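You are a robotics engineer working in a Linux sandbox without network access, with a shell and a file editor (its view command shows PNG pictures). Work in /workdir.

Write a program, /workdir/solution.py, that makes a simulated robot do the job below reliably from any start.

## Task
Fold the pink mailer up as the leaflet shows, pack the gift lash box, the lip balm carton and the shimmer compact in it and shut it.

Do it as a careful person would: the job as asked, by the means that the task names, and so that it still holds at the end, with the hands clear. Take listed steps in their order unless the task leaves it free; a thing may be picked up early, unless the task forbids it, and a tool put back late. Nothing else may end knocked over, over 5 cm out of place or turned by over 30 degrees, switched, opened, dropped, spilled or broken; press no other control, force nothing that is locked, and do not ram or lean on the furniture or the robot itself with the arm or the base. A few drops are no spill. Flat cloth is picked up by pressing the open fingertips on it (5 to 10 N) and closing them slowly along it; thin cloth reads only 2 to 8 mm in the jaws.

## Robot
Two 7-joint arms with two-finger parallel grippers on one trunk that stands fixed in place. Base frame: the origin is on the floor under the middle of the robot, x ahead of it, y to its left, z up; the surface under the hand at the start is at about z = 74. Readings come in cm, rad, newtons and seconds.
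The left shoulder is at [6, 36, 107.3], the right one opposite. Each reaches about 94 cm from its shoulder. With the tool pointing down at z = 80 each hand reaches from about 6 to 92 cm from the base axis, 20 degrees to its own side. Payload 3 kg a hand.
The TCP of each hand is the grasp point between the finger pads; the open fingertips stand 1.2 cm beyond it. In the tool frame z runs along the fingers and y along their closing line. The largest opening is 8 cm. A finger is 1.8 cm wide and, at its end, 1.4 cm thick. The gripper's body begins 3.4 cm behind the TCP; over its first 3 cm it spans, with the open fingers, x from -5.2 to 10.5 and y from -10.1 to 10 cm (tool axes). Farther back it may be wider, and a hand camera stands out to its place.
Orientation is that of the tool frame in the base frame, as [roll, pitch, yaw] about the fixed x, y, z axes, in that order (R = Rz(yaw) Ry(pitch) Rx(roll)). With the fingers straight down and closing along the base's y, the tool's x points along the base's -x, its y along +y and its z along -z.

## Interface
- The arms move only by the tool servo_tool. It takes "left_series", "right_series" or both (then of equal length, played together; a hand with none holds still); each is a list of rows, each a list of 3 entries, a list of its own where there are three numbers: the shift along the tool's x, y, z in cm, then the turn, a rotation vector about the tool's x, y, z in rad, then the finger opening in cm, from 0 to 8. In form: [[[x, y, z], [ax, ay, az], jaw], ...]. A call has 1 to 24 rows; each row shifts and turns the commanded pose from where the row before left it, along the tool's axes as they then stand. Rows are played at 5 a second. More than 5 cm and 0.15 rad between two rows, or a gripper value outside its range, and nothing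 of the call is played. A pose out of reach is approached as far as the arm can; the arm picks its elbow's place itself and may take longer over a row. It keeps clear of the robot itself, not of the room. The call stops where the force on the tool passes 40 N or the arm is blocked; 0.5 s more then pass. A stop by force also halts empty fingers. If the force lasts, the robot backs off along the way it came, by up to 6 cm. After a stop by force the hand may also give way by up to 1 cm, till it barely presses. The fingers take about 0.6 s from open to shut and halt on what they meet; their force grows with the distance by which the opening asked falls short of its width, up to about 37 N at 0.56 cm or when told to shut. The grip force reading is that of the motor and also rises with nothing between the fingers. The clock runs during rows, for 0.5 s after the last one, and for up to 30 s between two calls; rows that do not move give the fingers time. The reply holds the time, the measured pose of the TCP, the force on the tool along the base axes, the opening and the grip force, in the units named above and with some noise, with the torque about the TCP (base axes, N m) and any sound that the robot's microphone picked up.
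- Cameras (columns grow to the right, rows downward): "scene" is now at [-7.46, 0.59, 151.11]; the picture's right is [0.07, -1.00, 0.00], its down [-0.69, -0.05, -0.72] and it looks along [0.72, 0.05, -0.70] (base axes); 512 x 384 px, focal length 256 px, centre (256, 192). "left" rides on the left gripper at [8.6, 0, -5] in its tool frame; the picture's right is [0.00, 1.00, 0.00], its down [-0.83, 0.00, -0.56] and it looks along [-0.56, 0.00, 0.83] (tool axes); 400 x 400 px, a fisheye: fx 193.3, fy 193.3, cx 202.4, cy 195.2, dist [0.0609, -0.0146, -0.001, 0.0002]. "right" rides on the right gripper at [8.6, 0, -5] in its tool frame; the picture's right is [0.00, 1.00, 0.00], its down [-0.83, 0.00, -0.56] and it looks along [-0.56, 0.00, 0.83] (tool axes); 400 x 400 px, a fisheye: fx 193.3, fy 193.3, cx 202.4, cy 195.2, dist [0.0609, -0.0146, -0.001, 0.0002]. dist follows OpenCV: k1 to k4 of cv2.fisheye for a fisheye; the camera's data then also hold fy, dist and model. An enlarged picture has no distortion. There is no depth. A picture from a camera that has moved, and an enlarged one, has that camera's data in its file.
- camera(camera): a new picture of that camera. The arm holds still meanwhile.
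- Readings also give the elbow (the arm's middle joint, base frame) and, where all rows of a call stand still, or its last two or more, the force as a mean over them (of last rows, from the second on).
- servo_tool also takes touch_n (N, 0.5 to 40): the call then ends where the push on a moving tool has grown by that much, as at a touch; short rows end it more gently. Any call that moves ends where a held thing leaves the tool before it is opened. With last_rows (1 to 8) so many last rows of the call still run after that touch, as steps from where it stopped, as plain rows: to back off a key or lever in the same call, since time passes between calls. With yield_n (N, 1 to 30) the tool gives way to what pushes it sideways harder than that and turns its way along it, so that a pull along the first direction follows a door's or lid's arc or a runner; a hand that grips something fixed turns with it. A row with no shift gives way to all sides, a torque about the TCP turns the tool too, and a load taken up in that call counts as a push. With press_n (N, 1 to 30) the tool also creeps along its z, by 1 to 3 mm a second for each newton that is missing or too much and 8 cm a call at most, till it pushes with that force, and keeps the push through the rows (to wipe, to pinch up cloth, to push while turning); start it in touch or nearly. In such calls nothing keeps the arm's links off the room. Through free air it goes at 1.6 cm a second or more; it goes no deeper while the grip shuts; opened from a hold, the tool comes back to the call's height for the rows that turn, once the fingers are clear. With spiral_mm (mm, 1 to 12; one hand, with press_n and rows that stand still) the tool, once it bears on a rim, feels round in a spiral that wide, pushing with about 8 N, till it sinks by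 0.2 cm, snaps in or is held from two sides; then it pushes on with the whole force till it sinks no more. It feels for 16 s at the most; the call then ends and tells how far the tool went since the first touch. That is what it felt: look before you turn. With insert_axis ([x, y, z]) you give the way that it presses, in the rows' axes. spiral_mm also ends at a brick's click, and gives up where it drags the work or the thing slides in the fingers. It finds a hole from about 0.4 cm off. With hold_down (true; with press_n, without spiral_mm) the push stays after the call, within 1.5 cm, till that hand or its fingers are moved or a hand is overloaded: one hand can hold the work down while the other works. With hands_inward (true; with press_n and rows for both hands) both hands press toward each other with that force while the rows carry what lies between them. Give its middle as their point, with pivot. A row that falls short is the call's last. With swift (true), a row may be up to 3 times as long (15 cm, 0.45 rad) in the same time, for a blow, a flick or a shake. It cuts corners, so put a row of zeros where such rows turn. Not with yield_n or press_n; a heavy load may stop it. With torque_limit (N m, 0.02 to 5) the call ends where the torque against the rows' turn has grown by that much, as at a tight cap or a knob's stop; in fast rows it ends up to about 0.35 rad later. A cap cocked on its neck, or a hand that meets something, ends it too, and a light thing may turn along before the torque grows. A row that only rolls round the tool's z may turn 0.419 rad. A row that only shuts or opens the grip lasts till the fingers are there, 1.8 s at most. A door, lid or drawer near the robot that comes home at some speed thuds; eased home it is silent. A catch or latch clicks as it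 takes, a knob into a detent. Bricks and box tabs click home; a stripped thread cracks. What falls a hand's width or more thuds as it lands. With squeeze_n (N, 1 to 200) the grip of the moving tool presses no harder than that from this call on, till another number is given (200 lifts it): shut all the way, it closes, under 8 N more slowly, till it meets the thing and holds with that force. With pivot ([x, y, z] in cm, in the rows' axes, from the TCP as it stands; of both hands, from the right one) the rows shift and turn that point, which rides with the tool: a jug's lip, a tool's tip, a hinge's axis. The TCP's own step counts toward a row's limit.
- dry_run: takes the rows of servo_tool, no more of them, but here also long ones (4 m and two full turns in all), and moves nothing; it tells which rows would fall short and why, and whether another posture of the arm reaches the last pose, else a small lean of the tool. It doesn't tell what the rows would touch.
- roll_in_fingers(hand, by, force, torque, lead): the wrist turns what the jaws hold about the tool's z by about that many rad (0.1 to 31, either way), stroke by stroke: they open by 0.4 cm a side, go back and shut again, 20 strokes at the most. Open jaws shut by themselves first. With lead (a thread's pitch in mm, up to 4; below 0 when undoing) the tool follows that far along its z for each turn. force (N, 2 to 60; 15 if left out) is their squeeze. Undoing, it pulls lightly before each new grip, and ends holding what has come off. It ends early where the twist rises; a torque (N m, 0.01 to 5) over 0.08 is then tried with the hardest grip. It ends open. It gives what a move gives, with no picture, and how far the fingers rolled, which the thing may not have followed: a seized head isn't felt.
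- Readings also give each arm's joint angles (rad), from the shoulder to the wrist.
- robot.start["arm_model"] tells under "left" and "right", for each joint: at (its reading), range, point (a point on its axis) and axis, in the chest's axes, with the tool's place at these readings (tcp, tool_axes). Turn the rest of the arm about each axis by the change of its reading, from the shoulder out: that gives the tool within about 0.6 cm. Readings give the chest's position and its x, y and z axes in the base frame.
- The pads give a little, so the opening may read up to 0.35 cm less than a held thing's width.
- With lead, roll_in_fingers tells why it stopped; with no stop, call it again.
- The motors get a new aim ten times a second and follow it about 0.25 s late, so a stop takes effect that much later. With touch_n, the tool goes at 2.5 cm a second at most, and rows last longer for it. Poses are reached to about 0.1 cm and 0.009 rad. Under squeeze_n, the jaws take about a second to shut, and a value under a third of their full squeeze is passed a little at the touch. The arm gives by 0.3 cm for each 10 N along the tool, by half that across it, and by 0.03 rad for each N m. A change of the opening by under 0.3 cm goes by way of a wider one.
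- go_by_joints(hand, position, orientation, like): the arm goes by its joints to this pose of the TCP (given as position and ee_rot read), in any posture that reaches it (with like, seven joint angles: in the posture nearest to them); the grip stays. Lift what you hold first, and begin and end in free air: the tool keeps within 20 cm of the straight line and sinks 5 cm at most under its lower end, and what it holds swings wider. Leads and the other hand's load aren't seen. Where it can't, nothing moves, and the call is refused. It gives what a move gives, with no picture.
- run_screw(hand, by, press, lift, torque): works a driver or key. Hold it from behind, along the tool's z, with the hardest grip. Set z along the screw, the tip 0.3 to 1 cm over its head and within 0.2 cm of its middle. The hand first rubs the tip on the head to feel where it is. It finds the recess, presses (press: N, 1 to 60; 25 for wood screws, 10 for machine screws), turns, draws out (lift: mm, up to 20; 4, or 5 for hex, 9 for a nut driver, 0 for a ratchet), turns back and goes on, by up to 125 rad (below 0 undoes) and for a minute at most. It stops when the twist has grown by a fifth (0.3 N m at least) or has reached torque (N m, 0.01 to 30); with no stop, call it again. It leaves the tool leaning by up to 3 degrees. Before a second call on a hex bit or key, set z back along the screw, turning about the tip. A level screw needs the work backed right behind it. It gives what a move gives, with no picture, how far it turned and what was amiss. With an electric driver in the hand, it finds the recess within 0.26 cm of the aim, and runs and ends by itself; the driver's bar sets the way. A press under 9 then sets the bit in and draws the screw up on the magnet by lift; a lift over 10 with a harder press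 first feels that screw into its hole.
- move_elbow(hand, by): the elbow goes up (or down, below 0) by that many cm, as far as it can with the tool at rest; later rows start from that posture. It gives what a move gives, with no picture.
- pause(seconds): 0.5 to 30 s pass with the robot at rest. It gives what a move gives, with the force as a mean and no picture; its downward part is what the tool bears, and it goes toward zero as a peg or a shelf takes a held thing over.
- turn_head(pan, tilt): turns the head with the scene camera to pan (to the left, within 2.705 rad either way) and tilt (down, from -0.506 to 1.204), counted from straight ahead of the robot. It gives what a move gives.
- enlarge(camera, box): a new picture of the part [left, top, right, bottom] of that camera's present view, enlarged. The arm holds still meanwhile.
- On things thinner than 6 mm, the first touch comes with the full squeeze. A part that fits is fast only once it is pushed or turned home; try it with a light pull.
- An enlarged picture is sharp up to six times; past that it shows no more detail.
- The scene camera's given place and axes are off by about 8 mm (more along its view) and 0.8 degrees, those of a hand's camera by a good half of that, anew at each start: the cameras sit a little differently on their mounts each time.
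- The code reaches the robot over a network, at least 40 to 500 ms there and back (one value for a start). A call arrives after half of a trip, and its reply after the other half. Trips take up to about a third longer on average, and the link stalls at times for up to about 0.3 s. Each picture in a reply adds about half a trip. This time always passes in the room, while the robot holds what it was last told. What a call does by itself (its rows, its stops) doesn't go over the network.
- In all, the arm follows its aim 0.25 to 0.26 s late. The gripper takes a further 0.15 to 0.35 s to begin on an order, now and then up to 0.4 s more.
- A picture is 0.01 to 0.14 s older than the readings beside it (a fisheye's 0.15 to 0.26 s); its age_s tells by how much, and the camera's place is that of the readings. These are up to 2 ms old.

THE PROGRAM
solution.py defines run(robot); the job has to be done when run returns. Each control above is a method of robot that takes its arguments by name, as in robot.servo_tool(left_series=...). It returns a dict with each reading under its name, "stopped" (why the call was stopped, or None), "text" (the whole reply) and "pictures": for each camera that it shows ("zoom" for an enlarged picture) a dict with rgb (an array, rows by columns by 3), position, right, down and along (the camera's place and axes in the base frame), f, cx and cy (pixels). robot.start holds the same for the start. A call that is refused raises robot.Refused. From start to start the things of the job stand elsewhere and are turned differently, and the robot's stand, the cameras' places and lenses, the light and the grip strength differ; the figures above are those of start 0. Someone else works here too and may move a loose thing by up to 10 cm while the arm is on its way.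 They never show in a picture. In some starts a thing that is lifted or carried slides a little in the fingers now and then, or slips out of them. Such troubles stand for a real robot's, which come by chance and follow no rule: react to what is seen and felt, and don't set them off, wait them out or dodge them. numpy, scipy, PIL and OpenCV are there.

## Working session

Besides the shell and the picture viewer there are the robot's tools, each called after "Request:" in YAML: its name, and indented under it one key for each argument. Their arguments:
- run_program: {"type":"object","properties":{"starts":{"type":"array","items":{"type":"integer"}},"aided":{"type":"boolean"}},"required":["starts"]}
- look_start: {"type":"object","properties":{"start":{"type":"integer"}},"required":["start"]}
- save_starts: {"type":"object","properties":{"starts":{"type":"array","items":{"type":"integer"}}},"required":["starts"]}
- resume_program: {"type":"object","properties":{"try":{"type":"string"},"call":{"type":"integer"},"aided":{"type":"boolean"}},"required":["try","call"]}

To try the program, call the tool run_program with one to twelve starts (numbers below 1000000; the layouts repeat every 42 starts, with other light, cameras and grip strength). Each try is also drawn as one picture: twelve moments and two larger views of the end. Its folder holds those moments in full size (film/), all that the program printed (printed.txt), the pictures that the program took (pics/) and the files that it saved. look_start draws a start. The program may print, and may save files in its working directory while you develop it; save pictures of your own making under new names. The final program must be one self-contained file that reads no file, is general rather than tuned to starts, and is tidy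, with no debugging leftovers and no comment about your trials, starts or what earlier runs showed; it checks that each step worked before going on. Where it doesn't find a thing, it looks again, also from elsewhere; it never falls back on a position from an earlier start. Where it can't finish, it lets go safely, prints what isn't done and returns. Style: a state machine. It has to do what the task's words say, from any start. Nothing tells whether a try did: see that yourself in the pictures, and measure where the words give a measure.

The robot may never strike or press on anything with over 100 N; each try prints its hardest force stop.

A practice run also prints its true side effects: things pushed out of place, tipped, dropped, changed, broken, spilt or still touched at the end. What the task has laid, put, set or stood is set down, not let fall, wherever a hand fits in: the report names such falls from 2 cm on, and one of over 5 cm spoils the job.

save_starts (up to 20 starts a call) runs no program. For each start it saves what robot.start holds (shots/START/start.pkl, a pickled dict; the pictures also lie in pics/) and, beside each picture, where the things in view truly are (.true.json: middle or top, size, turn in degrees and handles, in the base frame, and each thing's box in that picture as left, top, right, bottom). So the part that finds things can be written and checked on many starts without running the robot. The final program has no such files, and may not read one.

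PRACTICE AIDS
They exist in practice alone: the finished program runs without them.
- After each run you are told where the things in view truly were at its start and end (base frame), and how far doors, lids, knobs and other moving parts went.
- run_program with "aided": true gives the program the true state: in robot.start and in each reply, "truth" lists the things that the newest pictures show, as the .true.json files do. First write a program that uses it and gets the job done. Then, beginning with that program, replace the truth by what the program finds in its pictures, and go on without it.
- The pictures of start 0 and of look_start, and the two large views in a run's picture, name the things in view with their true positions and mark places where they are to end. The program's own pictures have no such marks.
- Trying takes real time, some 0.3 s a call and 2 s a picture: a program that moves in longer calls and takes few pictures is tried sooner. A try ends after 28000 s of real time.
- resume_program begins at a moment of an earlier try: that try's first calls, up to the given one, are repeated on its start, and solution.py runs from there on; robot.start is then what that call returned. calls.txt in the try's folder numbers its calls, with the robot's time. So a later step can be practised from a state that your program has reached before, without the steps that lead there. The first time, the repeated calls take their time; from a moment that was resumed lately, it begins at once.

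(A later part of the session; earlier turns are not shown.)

```bash
cd /workdir; cat src/d_arms.py; cat src/b_vision.py
```

```text
# ---------------------------------------------------------------- the arms

class Pose:
    """A hand's grasp point, tool axes and opening."""

    BODY = np.array([(0, y, -6.8, 3.6) for y in (-7.5, -3.7, 0, 3.7, 7.5)] + [(0, 0, z, 5.3) for z in (-14, -21, -28)]
                    + [(-3.6, 0, z, 2.1) for z in (-6.3, -9, -11.5)] + [(5.5, 0, -5.2, 2), (8.8, 0, -5, 2.2)])

    def __init__(self, position, axes, jaw):
        self.position, self.axes, self.jaw = np.asarray(position, float), axes, float(jaw)

    @classmethod
    def by_tip(cls, point, axes, jaw=0.0, x=0.0, y=0.0):
        """The pose that has the point (x, y) of the fingertips' plane at this place."""
        return cls(point - axes @ vec(x, y, 1.2), axes, jaw)

    @classmethod
    def from_parts(cls, parts, jaw):
        return cls(parts[:3], turn_by(parts[3:6]) @ turn(UP, parts[6]) @ FINGERS_DOWN, jaw)

    def parts(self, side):
        """Place, lean and heading; the heading is counted so that the last joint stays in its range."""
        axis = np.cross(self.axes[:, 2], UP)
        lean = unit(axis) * np.degrees(np.arctan2(np.linalg.norm(axis), -self.axes[2, 2]))
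        level = turn_by(-lean) @ self.axes @ FINGERS_DOWN
        middle = bearing(side, self.wrist()) + side * ramp(np.linalg.norm(lean), (40, 55), (30, 0))
        return np.r_[self.position, lean, middle + wrap(np.degrees(np.arctan2(level[1, 0], level[0, 0])) - middle)]

    def tip(self, x=0.0, y=0.0):
        return self.position + self.axes @ vec(x, y, 1.2)

    def wrist(self):
        return self.position - 20.7 * self.axes[:, 2]

    def stretch(self, side):
        return np.linalg.norm(self.wrist() - SHOULDER[side])

    def shifted(self, offset):
        return Pose(self.position + offset, self.axes, self.jaw)

    def raised(self, height):
        return self.shifted(height * UP)

    def backed(self, distance):
        return self.shifted(-distance * self.axes[:, 2])

    def opened(self, jaw):
        return Pose(self.position, self.axes, jaw)

    def turned(self, point, axis, angle):
        rotation = turn(axis, angle)
        return Pose(point + rotation @ (self.position - point), rotation @ self.axes, self.jaw)

    def carried(self, start, end):
        """The pose that is to the second frame what this one is to the first."""
        return Pose(end.to_base(start.to_local(self.position)), end.axes @ start.axes.T @ self.axes, self.jaw)

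    def balls(self):
        """The hand's shape, as centres and radii."""
        fingers = [(0, way * (self.jaw / 2 + out), z, radius)
                   for way in (-1, 1) for out, z, radius in ((0.7, 0.2, 1.1), (1.3, -2, 1.6))]
        balls = np.vstack([self.BODY, fingers])
        return np.c_[balls[:, :3] @ self.axes.T + self.position, balls[:, 3]]


class Arms:
    """Both arms, moved through poses; keeps the newest readings and the pose that each hand was last sent to."""

    def __init__(self, robot):
        self.robot, self.readings, self.clicks = robot, robot.start, 0
        self.aims = {side: self.pose(side).opened(min(8, self.width(side))) for side in HAND}

    def call(self, control, **arguments):
        reply = getattr(self.robot, control)(**arguments)
        if 'left_position' in reply:
            self.readings = reply
        self.clicks += sum(line.count('click') for line in reply['text'].splitlines() if line.startswith('heard'))
        return reply

    def read(self, side, name):
        return np.array(self.readings[f'{HAND[side]}_{name}'], float)

    def pose(self, side):
        return Pose(self.read(side, 'position'), Rotation.from_euler('xyz', self.read(side, 'ee_rot')).as_matrix(),
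                    self.width(side))

    def width(self, side):
        return float(self.read(side, 'width'))

    def force(self, side):
        return self.read(side, 'contact_force')

    def balls(self):
        """The shape of both hands and forearms."""
        forearms = [np.linspace([*self.pose(side).backed(28).position, 7], [*self.read(side, 'elbow'), 8], 6)
                    for side in HAND]
        return np.vstack(forearms + [self.pose(side).balls() for side in HAND])

    def wait(self, seconds):
        self.call('pause', seconds=seconds)

    def go(self, side, *poses, **options):
        self.move({side: poses}, **options)

    def grip(self, side, jaw, **options):
        self.go(side, self.aims[side].opened(jaw), **options)

    def move(self, paths, step=3.0, **options):
        """Takes the hands through their poses, in time with each other."""
        series = self.in_steps(paths, step)
        while any(series.values()):
            done = self.play({side: poses[:24] for side, poses in series.items()}, options)
            series = self.in_steps({side: poses[done:] for side, poses in series.items()}, step)
        for side, (*_, goal) in paths.items():
            if self.adrift(side, 0.35):
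                self.play({side: [self.aims[side]] * 2}, {})
            miss = np.linalg.norm(self.pose(side).position - goal.position)
            if self.adrift(side, 0.35):
                self.aims[side] = self.pose(side).opened(goal.jaw)
            if miss > 2.5:
                raise Trouble(f'the {HAND[side]} hand fell {miss:.0f} cm short')

    def in_steps(self, paths, step):
        """The paths from the hands' aims on, with poses put in so that no row shifts farther than the step."""
        series, last = {side: [] for side in paths}, self.aims
        for poses in zip(*paths.values()):
            goals = dict(zip(paths, poses))
            ends = {side: (last[side].parts(side), goals[side].parts(side)) for side in paths}
            size = max(max(np.linalg.norm(end[:3] - start[:3]) / step, np.linalg.norm(end[3:] - start[3:]) / 6.3)
                       for start, end in ends.values())
            for side, (start, end) in ends.items():
                series[side] += [Pose.from_parts(parts, goals[side].jaw)
                                 for parts in np.linspace(start, end, max(1, int(np.ceil(size - 1e-6))) + 1)[1:]]
            last = goals
        return series

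    def adrift(self, side, distance):
        """Whether the hand is this far from its aim though nothing pushes it."""
        return (np.linalg.norm(self.pose(side).position - self.aims[side].position) > distance
                and np.linalg.norm(self.force(side)) < 2.8)

    def play(self, series, options):
        """Sends one call's rows; gives the number of them that ran."""
        rows = {f'{HAND[side]}_series': [
            [((end.position - start.position) @ start.axes).tolist(),
             Rotation.from_matrix(start.axes.T @ end.axes).as_rotvec().tolist(), end.jaw]
            for start, end in zip([self.aims[side], *poses], poses)] for side, poses in series.items()}
        stopped = self.call('servo_tool', **rows, **options)['stopped']
        wanted = self.aims | {side: poses[-1] for side, poses in series.items()}
        self.aims = {side: self.pose(side).opened(aim.jaw) if stopped else aim for side, aim in wanted.items()}
        if not stopped:
            return 24
        if 'left the tool' not in stopped:
            raise Stopped(stopped)
        for side in HAND.keys() - series.keys():
            self.go(side, wanted[side])
        row = re.search(r'row (\d+)', stopped)
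        return min(max(1, int(row[1]) - 1), 24) if row else 24

    def feel(self, side, pose, step=0.15):
        """Goes slowly to the pose, or only as far as the first touch."""
        with contextlib.suppress(Stopped):
            self.go(side, pose, step=step, touch_n=5)

    def bear(self, side, push, pull=0.0, twist=None):
        """Adjusts a hand that rests on something till it presses down this hard, and pulls and twists it as asked."""
        outward = turn(UP, bearing(side, self.aims[side].position))[:, 0]
        for _ in range(6):
            excess = self.force(side) - push * UP + pull
            spin = 0 if twist is None else np.clip(self.read(side, 'ft_torque')[2] + twist, -0.4, 0.4)
            if abs(excess[2]) < 3 and np.hypot(*excess[:2]) < (4 if twist is None else 1.8) and abs(spin) < 0.1:
                return
            change = np.clip(excess / (40, 40, 22), -0.6, 0.5)
            aim = self.aims[side].shifted(change + 0.3 * change[2] * outward)
            self.go(side, aim.turned(aim.tip(), UP, 2 * spin), step=0.25)
        if self.force(side)[2] < push / 2:
            raise Trouble(f'the {HAND[side]} hand finds nothing to press on')

    def rest_on(self, side, pose, push):
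        """Lowers the fingertips onto the card at this pose and presses."""
        self.go(side, pose.raised(0.8))
        self.go(side, pose.raised(-0.3), step=0.25)
        self.bear(side, push)

    def lift_off(self, side):
        """Takes the load off a hand that presses on something, without dragging that along, and raises it a little."""
        unloaded = self.pose(side).opened(self.aims[side].jaw)
        self.go(side, unloaded, unloaded.raised(0.7), step=0.4)

    def set_elbow(self, side, swing=0):
        """Gives an upright hand's arm its plain posture, or one with the elbow swung outward."""
        aim = self.aims[side]
        facing = side * np.radians(bearing(side, aim.position))
        like = (vec(facing, 0.1, 0, 2.4, 0, 0.65, facing - side * np.radians(aim.parts(side)[6]))
                + swing / 50 * vec(1.3, -0.95, -1.35, 0.25, -1.05, 0.4, 0.72))
        if abs(self.read(side, 'joint angles') - like)[[0, 2, 4]].max() > 0.27:
            self.call('go_by_joints', hand=HAND[side], position=aim.position.tolist(), like=like.tolist(),
                      orientation=Rotation.from_matrix(aim.axes).as_euler('xyz').tolist())

# ---------------------------------------------------------------- seeing

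MOUNT_DOUBT = {'scene': vec(1.2, 1.2, 1.8, 1, 1, 1), 'left': np.full(6, 0.6), 'right': np.full(6, 0.6)}


class View:
    """A picture, with colours taken relative to the table and its camera's mounting error allowed for."""

    def __init__(self, picture, camera, mounts, arms):
        self.picture, self.camera, self.mounts = picture, camera, mounts
        self.arms = arms[np.linalg.norm(arms[:, :3] - picture['position'], axis=1) > 4]
        self.given_axes = np.array([picture[key] for key in ('right', 'down', 'along')], float)
        self.rgb = self.balanced(np.asarray(picture['rgb'], np.float32))
        red, green, blue = cv2.split(cv2.GaussianBlur(self.rgb, (0, 0), 0.6))
        excess = red - green
        self.pink = np.maximum(excess - np.maximum(abs(blue - green - 0.15 * excess) - 0.3 * excess - 3, 0), 0)
        self.is_pink = np.clip(self.pink / (red + green + 20) * 20 - 0.6, 0, 1)

    @staticmethod
    def balanced(rgb):
        pixels = cv2.blur(rgb, (5, 5))[::4, ::4].reshape(-1, 3)
        pixels = pixels[pixels[:, 1] > 0.6 * np.percentile(pixels[:, 1], 85)]
        redness = pixels[:, 0] / (pixels[:, 1] + 1)
        low, high = np.percentile(redness, (10, 35))
        grey = np.median(pixels[(redness >= low) & (redness <= high)], axis=0)
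        return rgb * (grey[1] / (grey + 1e-3))

    def pose(self, mounts=None):
        error = (mounts or self.mounts)[self.camera]
        return self.picture['position'] + error[:3] @ self.given_axes, turn_by(error[3:]) @ self.given_axes

    def project(self, points, mounts=None):
        eye, axes = self.pose(mounts)
        local, data = (points - eye) @ axes.T, self.picture
        if data.get('model') == 'fisheye':
            angle = np.arctan2(np.hypot(local[..., 0], local[..., 1]), local[..., 2])
            radius = angle * np.polyval([*data['dist'][::-1], 1], np.minimum(angle, 1.6) ** 2)
            flat = unit(local[..., :2]) * radius[..., None]
        else:
            flat = local[..., :2] / np.maximum(local[..., 2:], 1e-3)
        return flat * (data['f'], data.get('fy', data['f'])) + (data['cx'] - 0.5, data['cy'] - 0.5)

    def shows(self, pixels):
        return ((pixels > 3) & (pixels < np.array(self.pink.shape[::-1]) - 4)).all(-1)

    def behind_arms(self, points):
        eye = self.pose()[0]
        lines, centres = points - eye, self.arms[:, :3] - eye
        part = np.clip(lines @ centres.T / (lines ** 2).sum(1)[:, None], 0, 1)
        return (np.linalg.norm(part[..., None] * lines[:, None] - centres, axis=2) < self.arms[:, 3] + 0.3).any(1)

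    @staticmethod
    def sample(image, pixels):
        return map_coordinates(image, [pixels[..., 1], pixels[..., 0]], order=1, mode='constant')

    def from_above(self, image, centre, half, height, step):
        """The picture laid on a level plane; gives the new picture and the place of each of its pixels."""
        x, y = np.meshgrid(*[np.arange(c - h, c + h, step) for c, h in zip(centre, half)], indexing='ij')
        places = np.dstack([x, y, np.full_like(x, height)])
        pixels = self.project(places).astype(np.float32)
        return cv2.remap(image, pixels[..., 0], pixels[..., 1], cv2.INTER_LINEAR), places


class Edges:
    """Points on the mailer's outlines at which a view should show the pink end, or a cut edge as a line across it."""

    def __init__(self, mailer, view, panels=None, clear=0.4):
        eye, placed = view.pose()[0], mailer.placements()
        parts = []
        for name in panels or PANELS:
            panel, (rotation, shift) = PANELS[name], placed[name]
            sight = unit((eye - shift) @ rotation - panel.rim)
            parts.append((np.full(len(sight), name, object), panel.rim, panel.rim @ rotation.T + shift,
                          panel.outward @ rotation.T, np.tile(rotation[:, 2], (len(sight), 1)), sight[:, 2],
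                          panel.cut & ((sight * panel.outward).sum(1) > 0.5)))
        names, flat, points, outward, face, facing, cut_shows = [np.concatenate(column) for column in zip(*parts)]
        lift = np.sign(facing)[:, None] * CARD / 2
        hidden = self.first_hit(placed, eye, points + lift * face - 0.1 * outward, names) < 0.995
        free = np.isinf(self.first_hit(placed, eye, points + clear * (outward - 0.5 * np.sign(lift) * face), names))
        keep = ~hidden & np.where(free, abs(facing) > 0.12, cut_shows)
        flat, points = flat + lift * free[:, None] * UP, points + lift * free[:, None] * face
        pixels = view.project(points)
        normal = unit(view.project(points + 0.1 * np.cross(outward, face)) - pixels)[:, ::-1] * (1, -1)
        normal *= np.where(((view.project(points + 0.1 * outward) - pixels) * normal).sum(1) < 0, -1, 1)[:, None]
        keep &= view.shows(pixels) & ~view.behind_arms(points)
        self.view, self.names, self.flat, self.free = view, names[keep], flat[keep], free[keep]
        self.points, self.outward, self.pixels, self.normal = points[keep], outward[keep], pixels[keep], normal[keep]
        self.scale = view.picture['f'] / np.linalg.norm(self.points - eye, axis=1)

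    @staticmethod
    def first_hit(placed, eye, targets, own):
        """Where each sight line first meets another panel, as a part of the way to its target."""
        first = np.full(len(targets), np.inf)
        for name, (rotation, shift) in placed.items():
            start, line = (eye - shift) @ rotation, (targets - eye) @ rotation
            part = (CARD / 2 - start[2]) / np.where(abs(line[:, 2]) < 1e-6, 1e-6, line[:, 2])
            hit = PANELS[name].covers(start + part[:, None] * line, 0.05) & (part > 0) & (own != name)
            first = np.where(hit, np.minimum(first, part), first)
        return first

    def points_of(self, mailer):
        points = np.zeros_like(self.flat)
        for name, (rotation, shift) in mailer.placements().items():
            chosen = self.names == name
            points[chosen] = self.flat[chosen] @ rotation.T + shift
        return points

    def match(self, reach):
        """For each point, the offset in pixels to the best fall or dip of the pink within reach, and its clarity."""
        spans = np.maximum(reach * self.scale, 2.0)
        steps = np.arange(-np.ceil(spans.max(initial=2)) - 1, np.ceil(spans.max(initial=2)) + 1.1, 0.5)

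        def profile(shift):
            return self.view.sample(self.view.pink,
                                    self.pixels[:, None] + (steps + shift[:, None])[..., None] * self.normal[:, None])

        flank = np.where(self.free, 1.5, 3 + 0.15 * self.scale)
        inside, outside, free = profile(-flank), profile(flank), self.free[:, None]
        level = np.where(free, inside, np.minimum(inside, outside))
        fall = level - np.where(free, outside, profile(0 * flank))
        clarity = fall / (level + 6) * np.where(free, 1, 2)
        merit = np.where(abs(steps) <= spans[:, None], fall * np.maximum(clarity, 0), 0)
        best = (merit * (1 - 0.4 * (steps / spans[:, None]) ** 2)).argmax(1).clip(1, len(steps) - 2)
        rows = np.arange(len(best))
        before, peak, after = (fall[rows, best + k] for k in (-1, 0, 1))
        fine = np.clip((after - before) / np.maximum(2 * (2 * peak - before - after), 1e-3), -1, 1)
        return steps[best] + 0.5 * fine, np.where(peak > 6, np.clip(clarity[rows, best] * 3 - 0.75, 0, 1), 0)

    def support(self, reach=0.15):
        """How many of the points lie on a pink edge."""
        offset, clarity = self.match(reach)
        return (clarity * np.exp(-0.5 * (offset / np.maximum(reach * self.scale, 1.5)) ** 2)).sum()


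def place_mailer(mailer, view, reach, yaw_reach):
    """The place near the mailer's at which its outline best encloses the view's pink."""
    edges = Edges(mailer, view, clear=1.2)
    every = max(1, edges.free.sum() // 90)
    points, outward = edges.points[edges.free][::every], edges.outward[edges.free][::every]
    if len(points) < 10:
        return mailer
    probes = mailer.frame.to_local(np.array([points - outward, points + 1.2 * outward]))
    grid = np.arange(-reach, reach + 0.1, 1.0)
    shifts = np.array([(x, y, 0) for x in grid for y in grid])
    best = -np.inf, mailer.frame
    for yaw in mailer.frame.yaw + np.arange(-yaw_reach, yaw_reach + 0.1, 3):
        turned = Frame(mailer.frame.x, mailer.frame.y, yaw).to_base(probes)
        seen = view.sample(view.is_pink, view.project(turned + shifts[:, None, None])).mean(2)
        scores = seen[:, 0] - seen[:, 1]
        if scores.max() > best[0]:
            best = scores.max(), Frame(*(mailer.frame.origin + shifts[scores.argmax()])[:2], wrap(yaw))
    return mailer.but(frame=best[1])


def fit_mailer(mailer, views, folds=(), cameras=(), reaches=(1.5, 0.8, 0.4, 0.25), panels=None):
    """Fits the mailer's place, the named folds and the named cameras' mounting errors to the views' edges."""
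    mounts = views[0].mounts
    start = np.r_[mailer.frame.x, mailer.frame.y, mailer.frame.yaw, [mailer.folds[name] for name in folds],
                  np.zeros(6 * len(cameras))]
    doubt = np.concatenate([vec(5, 5, 15), np.full(len(folds), 6.0)] + [MOUNT_DOUBT[name] for name in cameras])

    def unpack(values):
        errors = values[3 + len(folds):].reshape(-1, 6)
        return (mailer.but(dict(zip(folds, values[3:])), Frame(*values[:3])), mounts | dict(zip(cameras, errors)))

    values = np.concatenate([start[:3 + len(folds)]] + [mounts[name] for name in cameras])
    for reach in reaches:
        all_edges = [Edges(unpack(values)[0], view, panels) for view in views]
        offsets, clarity = map(np.concatenate, zip(*[edges.match(reach) for edges in all_edges]))
        width = np.concatenate([np.maximum(0.3 * reach * edges.scale, 0.4) for edges in all_edges])

        def misses(trial):
            shape, errors = unpack(trial)
            return np.concatenate([((edges.view.project(edges.points_of(shape), errors) - edges.pixels)
                                    * edges.normal).sum(1) for edges in all_edges]) - offsets

        miss = misses(values)
        slopes = np.transpose([(misses(values + 0.01 * step) - miss) / 0.01 for step in np.eye(len(values))])
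        change = np.zeros(len(values))
        for spread in (4, 2, 1, 1, 1):
            weights = clarity / (width ** 2 + ((miss + slopes @ change) / spread) ** 2)
            change = np.linalg.solve((slopes.T * weights) @ slopes + np.diag(doubt ** -2.0),
                                     (start - values) / doubt ** 2 - (slopes.T * weights) @ miss)
        values = values + change
        mounts.update(unpack(values)[1])
    return unpack(values)[0]


def agreement(mailer, views, panels=None):
    """The part of the expected edges that the views bear out."""
    all_edges = [Edges(mailer, view, panels) for view in views]
    return sum(edges.support(0.25) for edges in all_edges) / max(sum(len(edges.flat) for edges in all_edges), 8)


def likeliest(mailer, views, choices):
    """The mailer with that one of the sets of folds which the views bear out best."""
    panels = list(dict.fromkeys(member for name in choices[0] for member in family(name)))

    def score(folds):
        all_edges = [Edges(mailer.but(folds), view, panels) for view in views]
        return sum(edges.support(0.35) - 0.3 * len(edges.flat) for edges in all_edges)

    return mailer.but(max(choices, key=score))


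def search_mailer(view, folds=None):
    """The rough place of a mailer with these folds, wherever on the table it is."""
    pink, places = view.from_above(view.is_pink, (62, 10), (42, 62), TABLE, 1.0)
    centre = places.reshape(-1, 3)[cv2.blur(pink, (25, 25)).argmax()]
    guesses = [place_mailer(Mailer(Frame(*centre[:2], yaw).moved(0, -4), folds), view, 10 if folds else 7, 15)
               for yaw in range(0, 360, 30)]
    guesses = [fit_mailer(guess, [view], reaches=(2.5, 1.5, 0.8)) for guess in guesses]
    return max(guesses, key=lambda guess: Edges(guess, view).support(0.5))


class Eyes:
    """The three cameras, and their mounting errors as far as these are known."""

    def __init__(self, arms):
        self.arms, self.overview = arms, None
        self.mounts = {camera: np.zeros(6) for camera in MOUNT_DOUBT}

    def view(self, camera):
        return View(self.arms.call('camera', camera=camera)['pictures'][camera], camera, self.mounts, self.arms.balls())

    def turn_head(self, pan, tilt):
        self.arms.call('turn_head', pan=pan, tilt=tilt)
        self.overview = self.view('scene')

    def zoom(self, point, half):
        """An enlarged picture from the head, reaching this far to both sides of the point."""
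        eye, axes = self.overview.pose()
        size = vec(*self.overview.pink.shape[::-1])
        reach = np.minimum(self.overview.picture['f'] * half / ((point - eye) @ axes[2]) * vec(1, 0.75), size / 2)
        middle = np.clip(self.overview.project(point), reach, size - reach)
        reply = self.arms.call('enlarge', camera='scene', box=[*(middle - reach).tolist(), *(middle + reach).tolist()])
        return View(reply['pictures']['zoom'], 'scene', self.mounts, self.arms.balls())

    def over_table(self):
        return self.zoom(vec(62, 5, TABLE), 62)

    def over_gifts(self):
        return self.zoom(vec(58, -22, TABLE), 42)

    def round_mailer(self, mailer):
        """A view of the mailer from each camera, the head's first."""
        corners = np.vstack(mailer.outlines())
        middle = (corners.min(0) + corners.max(0)) / 2
        half = np.linalg.norm(corners - middle, axis=1).max() + 7
        return [self.zoom(middle, half)] + [self.view(hand) for hand in HAND.values()]

    def calibrate(self, mailer, hand_views, head_view):
        """Finds the cameras' mounting errors from several views of the flat blank; gives the blank's place."""
        mailer = fit_mailer(place_mailer(mailer, hand_views[0], 8, 12), hand_views[:1])
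        mailer = fit_mailer(mailer, hand_views, cameras=('left', 'right'), reaches=(2, 1.2, 0.7, 0.4, 0.25, 0.25))
        seen = fit_mailer(place_mailer(mailer, head_view, 5, 6), [head_view])
        self.mounts['scene'][:3] += head_view.given_axes @ (mailer.frame.origin - seen.frame.origin)
        return fit_mailer(mailer, hand_views + [head_view], cameras=tuple(MOUNT_DOUBT),
                          reaches=(1.5, 0.8, 0.4, 0.25, 0.25))


def follow_mailer(mailer, views, doubts, loose, cameras=()):
    """The mailer as the views show it. Each doubt lists sets of folds to choose among; loose folds are refined."""
    unsure = {member for choices in doubts for name in choices[0] for member in family(name)}
    sure = [name for name in PANELS if name not in unsure]
    best = -1.0, mailer
    for reach, yaw_reach in ((0, 0), (4, 12), (12, 36)):
        trial = place_mailer(mailer, views[0], reach, yaw_reach) if reach else mailer
        trial = fit_mailer(trial, views, reaches=(1.5, 0.8, 0.5), panels=sure)
        for choices in doubts:
            trial = likeliest(trial, views, choices)
        trial = fit_mailer(trial, views, loose, cameras, reaches=(0.8, 0.5, 0.3, 0.25))
        best = max(best, (agreement(trial, views), trial), key=lambda pair: pair[0])
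        if best[0] > 0.5:
            break
    return best[1]
```

```bash
cd /workdir; ls runs | tail -12; cat dev/debug.py; cat dev/inject.py; cat dev/lk.py
```

```text
065_start87
066_start128
066_start129
066_start47
066_start53
066_start58
066_start85
067_start100
067_start109
067_start127
067_start171
067_start89

# ======== debug layer (never in the final program)
import pickle, traceback, time as _time
np.set_printoptions(precision=2, suppress=True, linewidth=200)
OVERRIDE = @OVERRIDE@
MAXFAIL = @MAXFAIL@
STOP = @STOP@
TN = {'front wall': 'front', 'back wall': 'back', 'lid': 'lid', 'tuck flap': 'tuck'}
for _h in ('left', 'right'):
    TN.update({f'{_h} front ear': f'{_h} front ear', f'{_h} back ear': f'{_h} back ear', f'{_h} outer wall': f'{_h} outer',
               f'{_h} wall top': f'{_h} ridge', f'{_h} inner wall': f'{_h} inner', f'{_h} lid wing': f'{_h} wing'})
PIV = {'back wall': (0, 6.4), 'front wall': (0, -6.4), 'left outer wall': (-10.33, 0), 'right outer wall': (10.33, 0)}
RESUME = @RESUME@
RESUME = RESUME and pickle.loads(__import__('base64').b64decode(RESUME))
class D: done = 0; T = {}; fresh = {}; n = 0; looks = 0; views = None; fails = 0; job = None
def sh(name): return ''.join(w[0] for w in name.split()) if ' ' in name else 'LID' if name == 'lid' else name[:2]
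def fr(f): return f'({f.x:.1f},{f.y:.1f},{f.yaw:.1f})'
_call = Arms.call
def call(self, control, **k):
    D.n += 1; r = _call(self, control, **k)
    if 'left_position' in r:
        with open('joints.txt', 'a') as f: print(D.n, *[round(float(v), 3) for h in ('left', 'right') for n in ('joint angles', 'contact_force') for v in r[f'{h}_{n}']], file=f)
    D.text = r['text']
    t = r.get('truth')
    if t and r.get('pictures'):
        for x in (t.get('things', []) if isinstance(t, dict) else t): D.T[x['name']] = x; D.fresh[x['name']] = x
    for l in r['text'].splitlines():
        if l.startswith('heard'): print(f'  #{D.n}', l[:80])
    if r.get('stopped') and 'as much as was asked' not in r['stopped']: print(f'  #{D.n} STOP', r['stopped'][:110])
    return r
Arms.call = call
_move = Arms.move
def move(self, paths, step=3.0, **o):
    import sys
    f = sys._getframe(1)
    while f.f_code.co_name in ('go', 'grip', 'move', 'move2', 'feel'): f = f.f_back
    try: _move(self, paths, step, **o)
    finally:
        for s in paths:
            p = self.pose(s); g = paths[s][-1]; e = p.position - g.position; F = self.force(s)
            a = np.degrees(Rotation.from_matrix(p.axes.T @ g.axes).magnitude())
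            if np.linalg.norm(e) > 1.3 and np.linalg.norm(F) < 6 and 'touch_n' not in o: print('   text:', *[l[:200] for l in D.text.splitlines() if not l.startswith(('left_', 'right_', 'time', 'chest', 'head', 'truth'))][:4])
            hot = np.linalg.norm(F) > 33 or (np.linalg.norm(F) < 6 and (np.linalg.norm(e) > 0.45 or a > 2.5) and 'touch_n' not in o)
            print(('!' if hot else '.') + f' #{D.n} {f.f_code.co_name}:{f.f_lineno} {HAND[s][0]} e{e} {a:.0f}d F{np.round(F)} w{self.width(s):.2f}/{float(self.read(s, "finger_force")):.0f}'
                  + (f' q{np.round(self.read(s, "joint angles"), 1)}' if hot else ''))
Arms.move = move
def true_mailer(m):
    T = D.fresh
    if 'pink mailer' not in T: return None, {}
    c = T['pink mailer']; A = [(0, 0)]; B = [c['centre'][:2]]; yaw = c['yaw']
    for n, x in T.items():
        if n[12:] in PIV: A.append(PIV[n[12:]]); B.append(x['pivot'][:2])
    A = np.array(A, float); B = np.array(B); a = A - A.mean(0); b = B - B.mean(0)
    if len(A) > 2: yaw += np.clip(wrap(np.degrees(np.arctan2((a[:, 0] * b[:, 1] - a[:, 1] * b[:, 0]).sum(), (a * b).sum())) - yaw), -.5, .5)
    folds = {TN[n[12:]]: x['now'] for n, x in T.items() if n[12:] in TN and 'now' in x}
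    return Frame(*(B.mean(0) - turn(UP, yaw)[:2, :2] @ A.mean(0)), yaw), folds
_round = Eyes.round_mailer
def round_mailer(self, m):
    D.fresh = {}; D.views = _round(self, m); return D.views
Eyes.round_mailer = round_mailer
_follow = follow_mailer
def follow_mailer(mailer, views, doubts, loose, cameras=()):
    import sys
    if len(views) == 1: return _follow(mailer, views, doubts, loose, cameras)
    f = sys._getframe(2); G, folds = true_mailer(mailer); D.looks += 1; mounts = {k: v.copy() for k, v in views[0].mounts.items()}
    pickle.dump(dict(views=[(v.picture, v.camera, v.arms) for v in views], mounts=mounts, frame=(mailer.frame.x, mailer.frame.y, mailer.frame.yaw),
                     folds=mailer.folds, doubts=doubts, loose=loose, cameras=cameras, true=G and (G.x, G.y, G.yaw), true_folds=folds, things=dict(D.fresh),
                     where=f.f_code.co_name, call=D.n), open(f'look{D.looks:02d}.pkl', 'wb'))
    t = _time.process_time()
    m = _follow(mailer, views, doubts, loose, cameras)
    out = f'L{D.looks} #{D.n} t{D.job.arms.readings["time_s"]:.0f} {f.f_code.co_name} a{agreement(m, views):.2f} {_time.process_time() - t:.0f}s '
    dn = [n for c in doubts for n in c[0]]
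    if G:
        out += f'{fr(G)} err{np.r_[G.to_local(m.frame.origin)[:2], wrap(m.frame.yaw - G.yaw)]} '
        out += ' '.join(f'{sh(n)}={a:.0f}' + (f'({m.folds[n]:.0f})' if abs(m.folds[n] - a) > 4 else '') for n, a in folds.items() if abs(m.folds[n] - a) > 4 or n in ('front', 'back', 'lid') or n in dn) + ' |' + ' '.join(f'{sh(n)}~{m.folds[n]:.0f}' for n in dn if n not in folds)
        if OVERRIDE:
            m = m.but({n: a for n, a in folds.items() if abs(m.folds[n] - a) > 5 and (n in loose or abs(a) > 8) and not (n == 'front' and D.job.holder)}, G if G.gap(m.frame) > 0.5 else None)
    else: out += fr(m.frame) + ' ' + ' '.join(f'{sh(n)}={a:.0f}' for n, a in m.folds.items() if abs(a) > 2)
    print(out); return m
class Halt(Exception): pass
def _wrap(name):
    old = getattr(Job, name)
    def new(self, *a):
        D.job = self
        if RESUME and D.done < RESUME['done']:
            if not D.done: load_state(self, RESUME)
            D.done += 1; return
        top = __import__('sys')._getframe(1).f_code.co_name == 'run' and name != 'recover'
        print(f'== {name} {[getattr(x, "name", x) for x in a]} #{D.n} t{self.arms.readings["time_s"]:.0f}')
        if name == STOP: raise Halt()
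        try: r = old(self, *a)
        except Trouble as e:
            D.fails += 1
            if D.fails >= MAXFAIL:
                print('TROUBLE', e); self.eyes.round_mailer(self.mailer) if self.mailer else None; G, folds = true_mailer(None)
                print('   true', G and fr(G), ' '.join(f'{sh(n)}={x:.0f}' for n, x in folds.items() if abs(x) > 2)); raise Halt()
            raise
        if name == 'survey':
            G, _ = true_mailer(None)
            print('   survey', fr(self.frame), G and np.r_[G.to_local(self.frame.origin)[:2], wrap(self.frame.yaw - G.yaw)], 'edge', self.table.edge, *[fr(f) for f in self.table.gifts.values()])
        if name == 'pack' and a[0].name in D.T: x = D.T[a[0].name]; print('   lies', self.frame.to_local(np.array(x['centre'])), x['yaw'])
        D.done += top
        pickle.dump({k: v for k, v in dump_state(self).items()}, open(f'state{D.n}.pkl', 'wb'))
        return r
    setattr(Job, name, new)
def dump_state(j):
    tf = lambda f: (f.x, f.y, f.yaw)
    return dict(done=D.done, frame=tf(j.frame), folds=j.mailer.folds, mounts=j.eyes.mounts, holder=j.holder, grasp=j.grasp and (j.grasp.position, j.grasp.axes), latched=j.latched,
                unpacked=[GIFTS.index(g) for g in j.unpacked], edge=j.table.edge, low=j.table.low, tall=j.table.tall, gifts={GIFTS.index(g): tf(f) for g, f in j.table.gifts.items()},
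                aims={s: (p.position, p.axes, p.jaw) for s, p in j.arms.aims.items()}) if j.table else {}
def load_state(j, s):
    j.mailer = Mailer(Frame(*s['frame']), s['folds']); j.eyes.mounts.update(s['mounts']); j.holder = s['holder']; j.latched = s['latched']
    j.grasp = s['grasp'] and Pose(*s['grasp'], 0); j.unpacked = [GIFTS[i] for i in s['unpacked']]
    t = j.table = Table.__new__(Table); t.edge, t.low, t.tall = s['edge'], s['low'], s['tall']; t.gifts = {GIFTS[i]: Frame(*f) for i, f in s['gifts'].items()}
    j.arms.aims = {k: Pose(*v) for k, v in s['aims'].items()}; j.eyes.overview = j.eyes.view('scene')
for _n in ('survey', 'fold_front', 'fold_back', 'fold_ears', 'fold_side', 'pack', 'fold_tuck', 'fold_wing', 'shut', 'recover'): _wrap(_n)
_run = run
def run(robot):
    try: _run(robot)
    except Halt: print('HALT')
    except Exception: print(traceback.format_exc())
    for _ in range(40): print(' ' * 100)

# ======== fault injection (never in the final program)
import linecache, sys as _sys
RI = 'self.arms.go(side, *path'
LATCH = 'at(z, 1.1) for z in (2.5'
PLANS = {
 (56, 10): [('latch', LATCH, 1, 1.0), ('shut', '*path, step=1', 1, 0.45)],
 (53, 16): [('roll_in', RI, 1, 0.55), ('latch', LATCH, 2, 1.0), ('put_in', 'gift.slot, 9', 1, 0.6), ('fold_wing', 'closing[:-1]', 2, 1.0), ('bad', '', 0, 0)],
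 (40, 17): [('raise_flap', 'path[-1].shifted', 1, 1.0), ('latch', 'for width in (3.2', 1, 1.0), ('roll_in', RI, 3, 0.75), ('put_in', 'lifted.shifted', 2, 0.7), ('shut', '*path, step=1', 1, 0.2)],
 (44, 10): [('roll_in', RI, 1, 1.0), ('shut', '*path, step=1', 1, 0.65)],
 (62, 16): [('latch', LATCH, 2, 1.0), ('bad', '', 0, 0)],
}
_on_tuck = on_tuck
def on_tuck(frame, lid, tuck, lean, gap):
    bad = ('bad', '', 0, 0) in _seen.get('plan', ()) and not _seen.get('shut done')
    return _on_tuck(frame, lid, min(tuck, 55) if bad and _sys._getframe(1).f_code.co_name != 'lid_work' else tuck, lean, gap)
_lid_path = Job.lid_path
def lid_path(self):
    path = _lid_path(self); _seen['shut done'] = 1; return path
Job.lid_path = lid_path
_seen = {}
_move2 = Arms.move
def move2(self, paths, step=3.0, **o):
    f = _sys._getframe(1)
    while f.f_code.co_name in ('go', 'grip', 'move', 'feel'): f = f.f_back
    if D.job and D.job.mailer and 'plan' not in _seen:
        _seen['plan'] = PLANS[min(PLANS, key=lambda p: np.hypot(p[0] - D.job.frame.x, p[1] - D.job.frame.y))]
    for entry in _seen.get('plan', ()):
        if f.f_code.co_name == entry[0] and entry[1] in linecache.getline(f.f_code.co_filename, f.f_lineno):
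            _seen[entry] = _seen.get(entry, 0) + 1
            if _seen[entry] == entry[2]:
                _move2(self, {s: p[:max(1, round(len(p) * entry[3]))] for s, p in paths.items()}, step, **o)
                raise Trouble(f'INJECTED {entry}')
    _move2(self, paths, step, **o)
Arms.move = move2
"""offline access to recorded looks"""
import glob,pickle,sys,os
for f in sorted(glob.glob('src/*.py')): exec(compile(open(f).read(),f,'exec'))
np.set_printoptions(precision=2,suppress=True,linewidth=200)
def load(f):
    d=pickle.load(open(f,'rb')); d['V']=[]
    for pic,cam,arms in d['views']: d['V'].append(View(pic,cam,d['mounts'],arms))
    d['m']=Mailer(Frame(*d['frame']),d['folds']); return d
def draw(v,m=None,size=520,edges=False):
    img=np.clip(v.rgb,0,255).astype(np.uint8); k=size/img.shape[1]; img=cv2.resize(img,None,fx=k,fy=k,interpolation=cv2.INTER_CUBIC)
    if m is not None:
        if edges:
            E=Edges(m,v); o,c=E.match(0.35)
            for p,cl,fr in zip(E.pixels,c,E.free): cv2.circle(img,tuple(np.int32((p+.5)*k).tolist()),1,(0,255,0) if cl>.5 else (0,0,255),-1)
        else:
            for o in m.outlines():
                pts=np.vstack([np.linspace(a,b,6) for a,b in zip(o,np.roll(o,-1,0))]); cv2.polylines(img,[np.int32((v.project(pts)+.5)*k)],True,(0,255,0),1)
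    out=np.zeros((size,size,3),np.uint8); out[:img.shape[0]]=img[:size]; return out
def save(rows,path='/tmp/m.png'): cv2.imwrite(path,np.vstack([np.hstack(r) for r in rows])[...,::-1])
def sh(name): return ''.join(w[0] for w in name.split()) if ' ' in name else 'LID' if name == 'lid' else name[:2]
```

```bash
cd /workdir; cat src/e_poses.py
```

```text
# ---------------------------------------------------------------- where the hands go

HELD = 88
RIDGE = 6.56


def leaning(frame, camera, right=0.0, back=0.0):
    """Tool axes with the camera's side turned this way in the frame and the wrist leaning right and back."""
    return turn_by(frame.along(-back, right, 0)) @ turn(UP, frame.yaw + camera + 180) @ FINGERS_DOWN


def from_side(frame, side, lean, forward=0.0):
    """Tool axes with the fingers pointing in from one side, the camera on top and the wrist swung forward."""
    return turn(UP, -side * forward) @ leaning(frame, 90 + 90 * side, right=side * lean)


def against(point, normal, axes, jaw=0.0, finger=None):
    """Fingertips pushing along the normal on the card through this point; only one, if a direction names it."""
    local = normal @ axes
    corner = vec(0.87, 1.4 if finger is None else 0.7, 0) * np.clip(local * (8, 3, 0), -1, 1)
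    across = 0 if finger is None else np.sign(axes[:, 1] @ finger) * (jaw / 2 + 0.7)
    return Pose.by_tip(point - normal * (CARD / 2 + local @ corner), axes, jaw, y=across)


def aside(side):
    return Pose(vec(38, -51 * side, 103), FINGERS_DOWN, 8)


def lookout(frame, side):
    """Beside the mailer and clear of it, with the hand's camera on it."""
    square = Frame(frame.x, frame.y, -90)
    return Pose.by_tip(square.point(25 * side, -5, 16), leaning(square, 30 * side - 90), 8)


def on_floor(frame, side, x):
    """This hand holding the floor down, its wrist leaning toward the lid and toward its own side."""
    swing = -side * np.clip(60 + side * wrap(frame.yaw + 90), 0, 40)
    axes = leaning(frame.moved(0, 0, swing), 90, back=35)
    return Pose.by_tip(frame.point(x, 3 - abs(swing) / 50, CARD + 0.5), axes, 8)


def at_edge(frame, x, finger, out, up, roll=0.0, swing=0.0, pry=0.0):
    """Open jaws at the front wall's edge, one finger's corner this far out from the crease and up from the table."""
    axes = turn(frame.along(1, 0, 0), pry) @ turn(UP, swing) @ leaning(frame, -90, right=-roll)
    return Pose.by_tip(frame.point(x + 2.4 * finger, -6.4 - out, up), axes, 2, -0.87, -2.4 * finger)


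def round_front(frame, side, x, angle, jaw=0.0):
    """Jaws round the front wall, which stands at this angle."""
    return Pose.by_tip(frame.point(x, -6.4 - 3.6 * cos(angle), CARD / 2 + 3.6 * sin(angle)),
                       leaning(frame, 90 - 90 * side, back=angle - 90), jaw)


def under_wing(frame, x, z, lean):
    return Pose.by_tip(frame.point(-x, 20.2, z), from_side(frame, -1, lean))


def behind_wing(frame, angle, radius=13.8):
    """The left fingers swinging the lid, and with it the back wall, by the left wing."""
    thickness = 0.87 * abs(cos(angle)) + 1.4 * abs(sin(angle)) + CARD / 2
    tip = frame.point(-11.5, 6.4 + radius * cos(angle) + thickness * sin(angle),
                      CARD / 2 + radius * sin(angle) - thickness * cos(angle))
    return Pose.by_tip(tip, from_side(frame, -1, ramp(angle, (90, 140), (86, 76)),
                                      -18 * sin(angle) * ramp(angle, (35, 70), (0, 1))))


def amid_floor(frame):
    return Pose.by_tip(frame.point(1, -0.5, 1.2), leaning(frame, -90), 8)


def on_right_flap(frame):
    return Pose.by_tip(frame.point(20.5, 0, CARD + 0.12), leaning(frame, 0, right=8), 8)


def on_back(frame, angle):
    """The right fingertips pressing the back wall over toward the floor."""
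    return against(frame.point(3, 6.4 + 5.7 * cos(angle), CARD / 2 + 5.7 * sin(angle)),
                   frame.along(0, -sin(angle), cos(angle)), leaning(frame, 90), 8)


def on_ear(frame, side, end, wall, angle, axes, height, radius, **jaws):
    """Pushing the ear of the front wall (end -1) or the back wall (end +1) inward."""
    up, inward = frame.along(0, end * cos(wall), sin(wall)), frame.along(0, -end * sin(wall), cos(wall))
    outward = frame.along(side, 0, 0)
    point = frame.point(10 * side, 6.4 * end, CARD / 2) + height * up
    return against(point + radius * (outward * cos(angle) + inward * sin(angle)),
                   inward * cos(angle) - outward * sin(angle), axes, **jaws)


def on_front_ear(frame, side, angle):
    return on_ear(frame, side, -1, HELD, angle, from_side(frame, side, 70), 4.4, ramp(angle, (30, 130), (4.2, 3.3)),
                  jaw=8, finger=frame.along(0, 1, 0))


def behind_back_ear(frame, side, wall, angle):
    """Level fingers that pass under the wing and bring the back ear forward."""
    behind = min(angle, 0)
    return on_ear(frame, side, 1, wall, max(angle, 0), from_side(frame, side, 75), 4.4, 4.6).shifted(
        5.9 * frame.along(side * (cos(behind) - 1), -sin(behind), 0))


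def on_back_ear(frame, side, wall, angle):
    axes = leaning(frame, -90, right=side * ramp(angle, (90, 140), (12, 20)), back=-28)
    return on_ear(frame, side, 1, wall, angle, axes, ramp(angle, (90, 130), (4.0, 4.6)),
                  ramp(angle, (30, 110), (4.4, 3.5)), jaw=8, finger=frame.along(-side, 0, 0))


def inner_wall_point(outer, top, radius):
    """Out from the side's crease and up, a point of the inner wall; top is the fold of both creases at the ridge."""
    way = vec(cos(outer + top), sin(outer + top))
    ridge = 6.3 * vec(cos(outer), sin(outer)) + 0.68 * vec(cos(outer + top / 2), sin(outer + top / 2))
    return ridge + radius * way + CARD / 2 * vec(way[1], 1 - way[0])


def under_flap(frame, side, x, z):
    return Pose.by_tip(frame.point(side * x, -3.5, z), from_side(frame, side, 55))


def on_flap(frame, side, outer, top):
    out, up = inner_wall_point(outer, top, 4.0)
    normal = frame.along(-side * sin(outer + top), 0, cos(outer + top))
    return against(frame.point(side * (10.33 + out), -3.5, up) + CARD / 2 * normal, normal,
                   from_side(frame, side, ramp(outer, (12, 35, 70), (55, 72, 78)), ramp(outer, (30, 80), (0, 15))))


def astride(frame, side, outer, top, radius, lean, gap=None):
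    """One finger on the inner wall; with a gap, the other one stands that far outside the upright outer wall."""
    out, up = (inner_wall_point(outer, top, radius)
               + vec(sin(outer + top), -cos(outer + top)) * 1.4 * max(0, sin(outer + top + lean)))
    jaw = 5.6 if gap is None else (CARD / 2 + gap - out) / cos(lean)
    return Pose.by_tip(frame.point(side * (10.33 + out), -1, up), leaning(frame, -90, right=side * lean), jaw,
                       y=side * jaw / 2)


def round_ridge(frame, side, width, z, jaw=None):
    """Upright jaws round both walls of a side, centred for walls this wide."""
    return Pose.by_tip(frame.point(side * (10.47 - max(width, 0.96) / 2), -1, z), leaning(frame, -90),
                       width if jaw is None else jaw)


def round_gift(gift, frame, z):
    """The right hand's open jaws round a gift, leaning no more than it takes to reach it and least across the jaws."""
    facing, jaw = bearing(1, frame.origin), gift.width + 2.4
    upright = turn(UP, facing if gift.round else facing + wrap(frame.yaw + 90 - facing, 180)) @ FINGERS_DOWN
    pose = min((Pose.by_tip(frame.point(0, 0, BOARD), upright @ turn_by(vec(across, along, 0)), jaw)
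                for across in range(-14, 15, 2) for along in range(-24, 25, 3)),
               key=lambda pose: max(pose.stretch(1) - 78.7, 0) + 4 * abs(pose.axes[2, 1]) + abs(pose.axes[2, 0]))
    return pose.raised(z + (jaw / 2 + 1.4) * abs(pose.axes[2, 1]))


def behind_gift(gift, frame, push):
    """The right hand's shut fingers 1 cm short of the end from which a gift is pushed this way along its length."""
    return round_gift(gift, frame.moved(0, -np.sign(push) * (gift.corners[:, 1].max() + 1.9)), 0.4).opened(0)


def over_slot(frame, x, z):
    return Pose.by_tip(frame.point(x, 0, z), leaning(frame, -90, right=-2.4 * x if abs(x) < 9 else 0))


def lid_point(frame, x, lid, radius):
    """A point of the lid, which leans this far forward from upright."""
    return frame.point(x, 6.89 - radius * sin(lid), 6.42 + radius * cos(lid))


def round_tuck(frame, lid, angle, jaw, x=5.8):
    fold = turn(frame.along(1, 0, 0), lid + angle)
    tip = lid_point(frame, 0, lid, 12.46) + fold @ frame.along(x, 0, 3.2)
    return Pose.by_tip(tip, fold @ from_side(frame, 1, 70), jaw)


def on_wing(frame, side, lid, angle):
    return against(lid_point(frame, 9.22 * side, lid, 6) + 3.4 * frame.along(side * cos(angle), -sin(angle), 0),
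                   frame.along(-side * sin(angle), -cos(angle), 0), from_side(frame, side, 88))


def round_wing(frame, side, lid, x, ahead, jaw):
    """Level jaws round the lid and its wing, the front finger this far ahead of the lid."""
    return Pose.by_tip(lid_point(frame, side * x, lid, 6) + frame.along(0, jaw / 2 - ahead, 0),
                       from_side(frame, side, 88), jaw)


def on_ridge(frame, z, x=10.05):
    """The right fingers lying on the right side's ridge."""
    return Pose.by_tip(frame.point(x, -0.5, RIDGE + z), from_side(frame, 1, 80), 7, x=-0.87)


def on_tuck(frame, lid, tuck, lean, gap):
    """The left hand's front finger drawing the lid down by its tuck flap."""
    slope = lid + tuck
    tip = (lid_point(frame, 3.5, lid, 12.46) + 2.9 * frame.along(0, -sin(slope), cos(slope)) + frame.along(0, gap, 0)
           + (CARD / 2 + 1.4 * max(0, cos(slope - lean))) * frame.along(0, cos(slope), sin(slope)))
    return Pose.by_tip(tip, leaning(frame, 180, back=-lean), 4, y=-2)


def on_lid(frame, lid, lean, jaw):
    """The left hand's back finger on top of the lid."""
    tip = lid_point(frame, 3.5, lid, 9.2) + CARD / 2 * frame.along(0, cos(lid), sin(lid))
    return Pose.by_tip(tip, leaning(frame, 180, back=-lean), jaw, y=jaw / 2)
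```

```bash
cd /workdir; grep -vE "^\s*$" runs/067_start171/printed.txt | awk '/fold_side \[1\]/{p=1} p' | grep -vE "^\. " | cut -c1-220 | head -70
```

```text
== fold_side [1] #174 t348
L11 #178 t348 look_at_ears a0.76 1s (52.0,22.1,-89.8) err[0.05 0.12 0.32] fr=87 ba=79 rfe=87 LID=0 |rbe~86
Could not roll in the right side: INJECTED ('roll_in', 'self.arms.go(side, *path', 1, 0.55).
== recover [] #187 t376
L12 #202 t407 recover a0.69 1s (53.3,22.1,-91.7) err[0.06 0.11 0.1 ] ri=1(65) rr=37(65) ro=48 |fr~53
== fold_side [1] #202 t407
  #216 heard: click, click
L13 #225 t456 fold_side a0.71 1s (53.4,22.0,-92.0) err[-0.01  0.08  0.17] fr=87 ba=86 LID=0 ri=89(95) |ro~88 rr~92
== fold_side [-1] #225 t456
L14 #240 t481 present a0.77 1s (52.0,15.0,-90.0) err[ 0.04  0.14 -0.24] fr=87 ba=86 LID=0 |
L15 #243 t481 look_at_ears a0.77 1s (52.0,15.0,-90.0) err[ 0.06  0.16 -0.25] fr=87 ba=86 lfe=86 LID=0 |lbe~82
Could not roll in the left side: INJECTED ('latch', 'at(z, 1.1) for z in (2.5', 2, 1.0).
== recover [] #255 t521
L16 #270 t553 recover a0.77 1s (52.1,15.0,-90.3) err[0.09 0.08 0.21] lr=70 lo=90 li=107(89) |fr~87
== fold_side [-1] #270 t553
== pack ['gift lash box'] #270 t553
L17 #276 t560 pack a0.79 1s (52.1,15.0,-90.0) err[ 0.03  0.04 -0.28] lr=70(88) li=107(92) LID=-0 fr=87 ba=86 |
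L18 #290 t577 put_in a0.76 1s (52.1,15.0,-90.3) err[0.07 0.13 0.19] lr=70(88) |
Could not pack the gift lash box: INJECTED ('put_in', 'gift.slot, 9', 1, 0.6).
== recover [] #291 t580
L19 #306 t612 recover a0.78 1s (52.1,15.0,-90.3) err[ 0.02  0.09 -0.07] lr=70(88) li=107(92) |
== pack ['gift lash box'] #306 t612
L20 #312 t618 pack a0.79 1s (52.1,15.0,-90.0) err[ 0.02  0.03 -0.27] lr=70(88) li=107(92) LID=-0 fr=87 ba=86 |
L21 #326 t637 present a0.68 1s (53.1,18.1,-90.0) err[-0.    0.04 -0.33] fr=86 ba=86 li=107(92) lr=70(88) LID=-0 |
L22 #343 t663 put_in a0.78 1s (53.0,18.1,-90.0) err[0.03 0.15 0.09] lr=70(88) |
   lies [-5.26  0.46  1.1 ] 90.0
== pack ['lip balm carton'] #349 t677
L23 #354 t682 pack a0.77 1s (53.0,18.1,-90.0) err[-0.    0.09 -0.  ] lr=70(88) li=107(92) LID=0 fr=86 ba=86 |
L24 #368 t697 put_in a0.76 1s (53.0,18.1,-90.0) err[0.01 0.17 0.06] lr=70(88) |
   lies [ 5.29 -0.27  1.1 ] 90.0
== pack ['shimmer compact'] #374 t710
L25 #379 t713 pack a0.76 1s (53.0,18.1,-90.0) err[0.05 0.09 0.01] lr=70(88) li=107(92) LID=0 fr=86 ba=86 |
L26 #393 t728 put_in a0.74 0s (53.0,18.1,-90.0) err[0.05 0.14 0.12] lr=70(88) |
   lies [-0.05  0.16  1.1 ] -23.0
== fold_tuck [] #400 t741
L27 #405 t745 fold_tuck a0.76 1s (53.0,18.1,-90.0) err[ 0.05  0.13 -0.02] lr=70(88) li=107(92) |tu~2
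L28 #423 t782 fold_tuck a0.66 1s (53.2,18.0,-90.0) err[-0.01  0.17 -0.24] fr=87 li=106(92) lr=70(88) ba=86 LID=1 |tu~45
== fold_wing [1] #423 t782
L29 #437 t810 fold_wing a0.62 1s (53.3,18.1,-89.3) err[-0.02  0.15  0.01] fr=87 li=82(92) lo=86(90) lr=57(88) ba=87 LID=-1 |rw~94
== fold_wing [-1] #437 t810
Could not fold the left wing: INJECTED ('fold_wing', 'closing[:-1]', 2, 1.0).
== recover [] #452 t844
L30 #467 t876 recover a0.26 3s (53.7,18.0,-90.0) err[-3.51 -0.04  0.08] rw=93(98) lr=55(88) li=62(92) lw=93(108) lo=50(90) |
Could not let go and look again: the mailer is not seen where it should be.
== recover [] #467 t876
L31 #481 t904 recover a0.33 3s (53.7,18.0,-90.0) err[-3.51 -0.04  0.02] rw=93(88) lr=55(88) li=62(92) lw=93(108) lo=50(90) |
Could not let go and look again: the mailer is not seen where it should be.
== recover [] #481 t904
L32 #495 t931 recover a0.31 5s (53.7,18.0,-90.0) err[-3.52 -0.05  0.22] lr=55(88) li=62(92) lo=50(90) lw=93(108) |
Could not let go and look again: the mailer is not seen where it should be.
Not done: fold the left wing, shut the lid.
```

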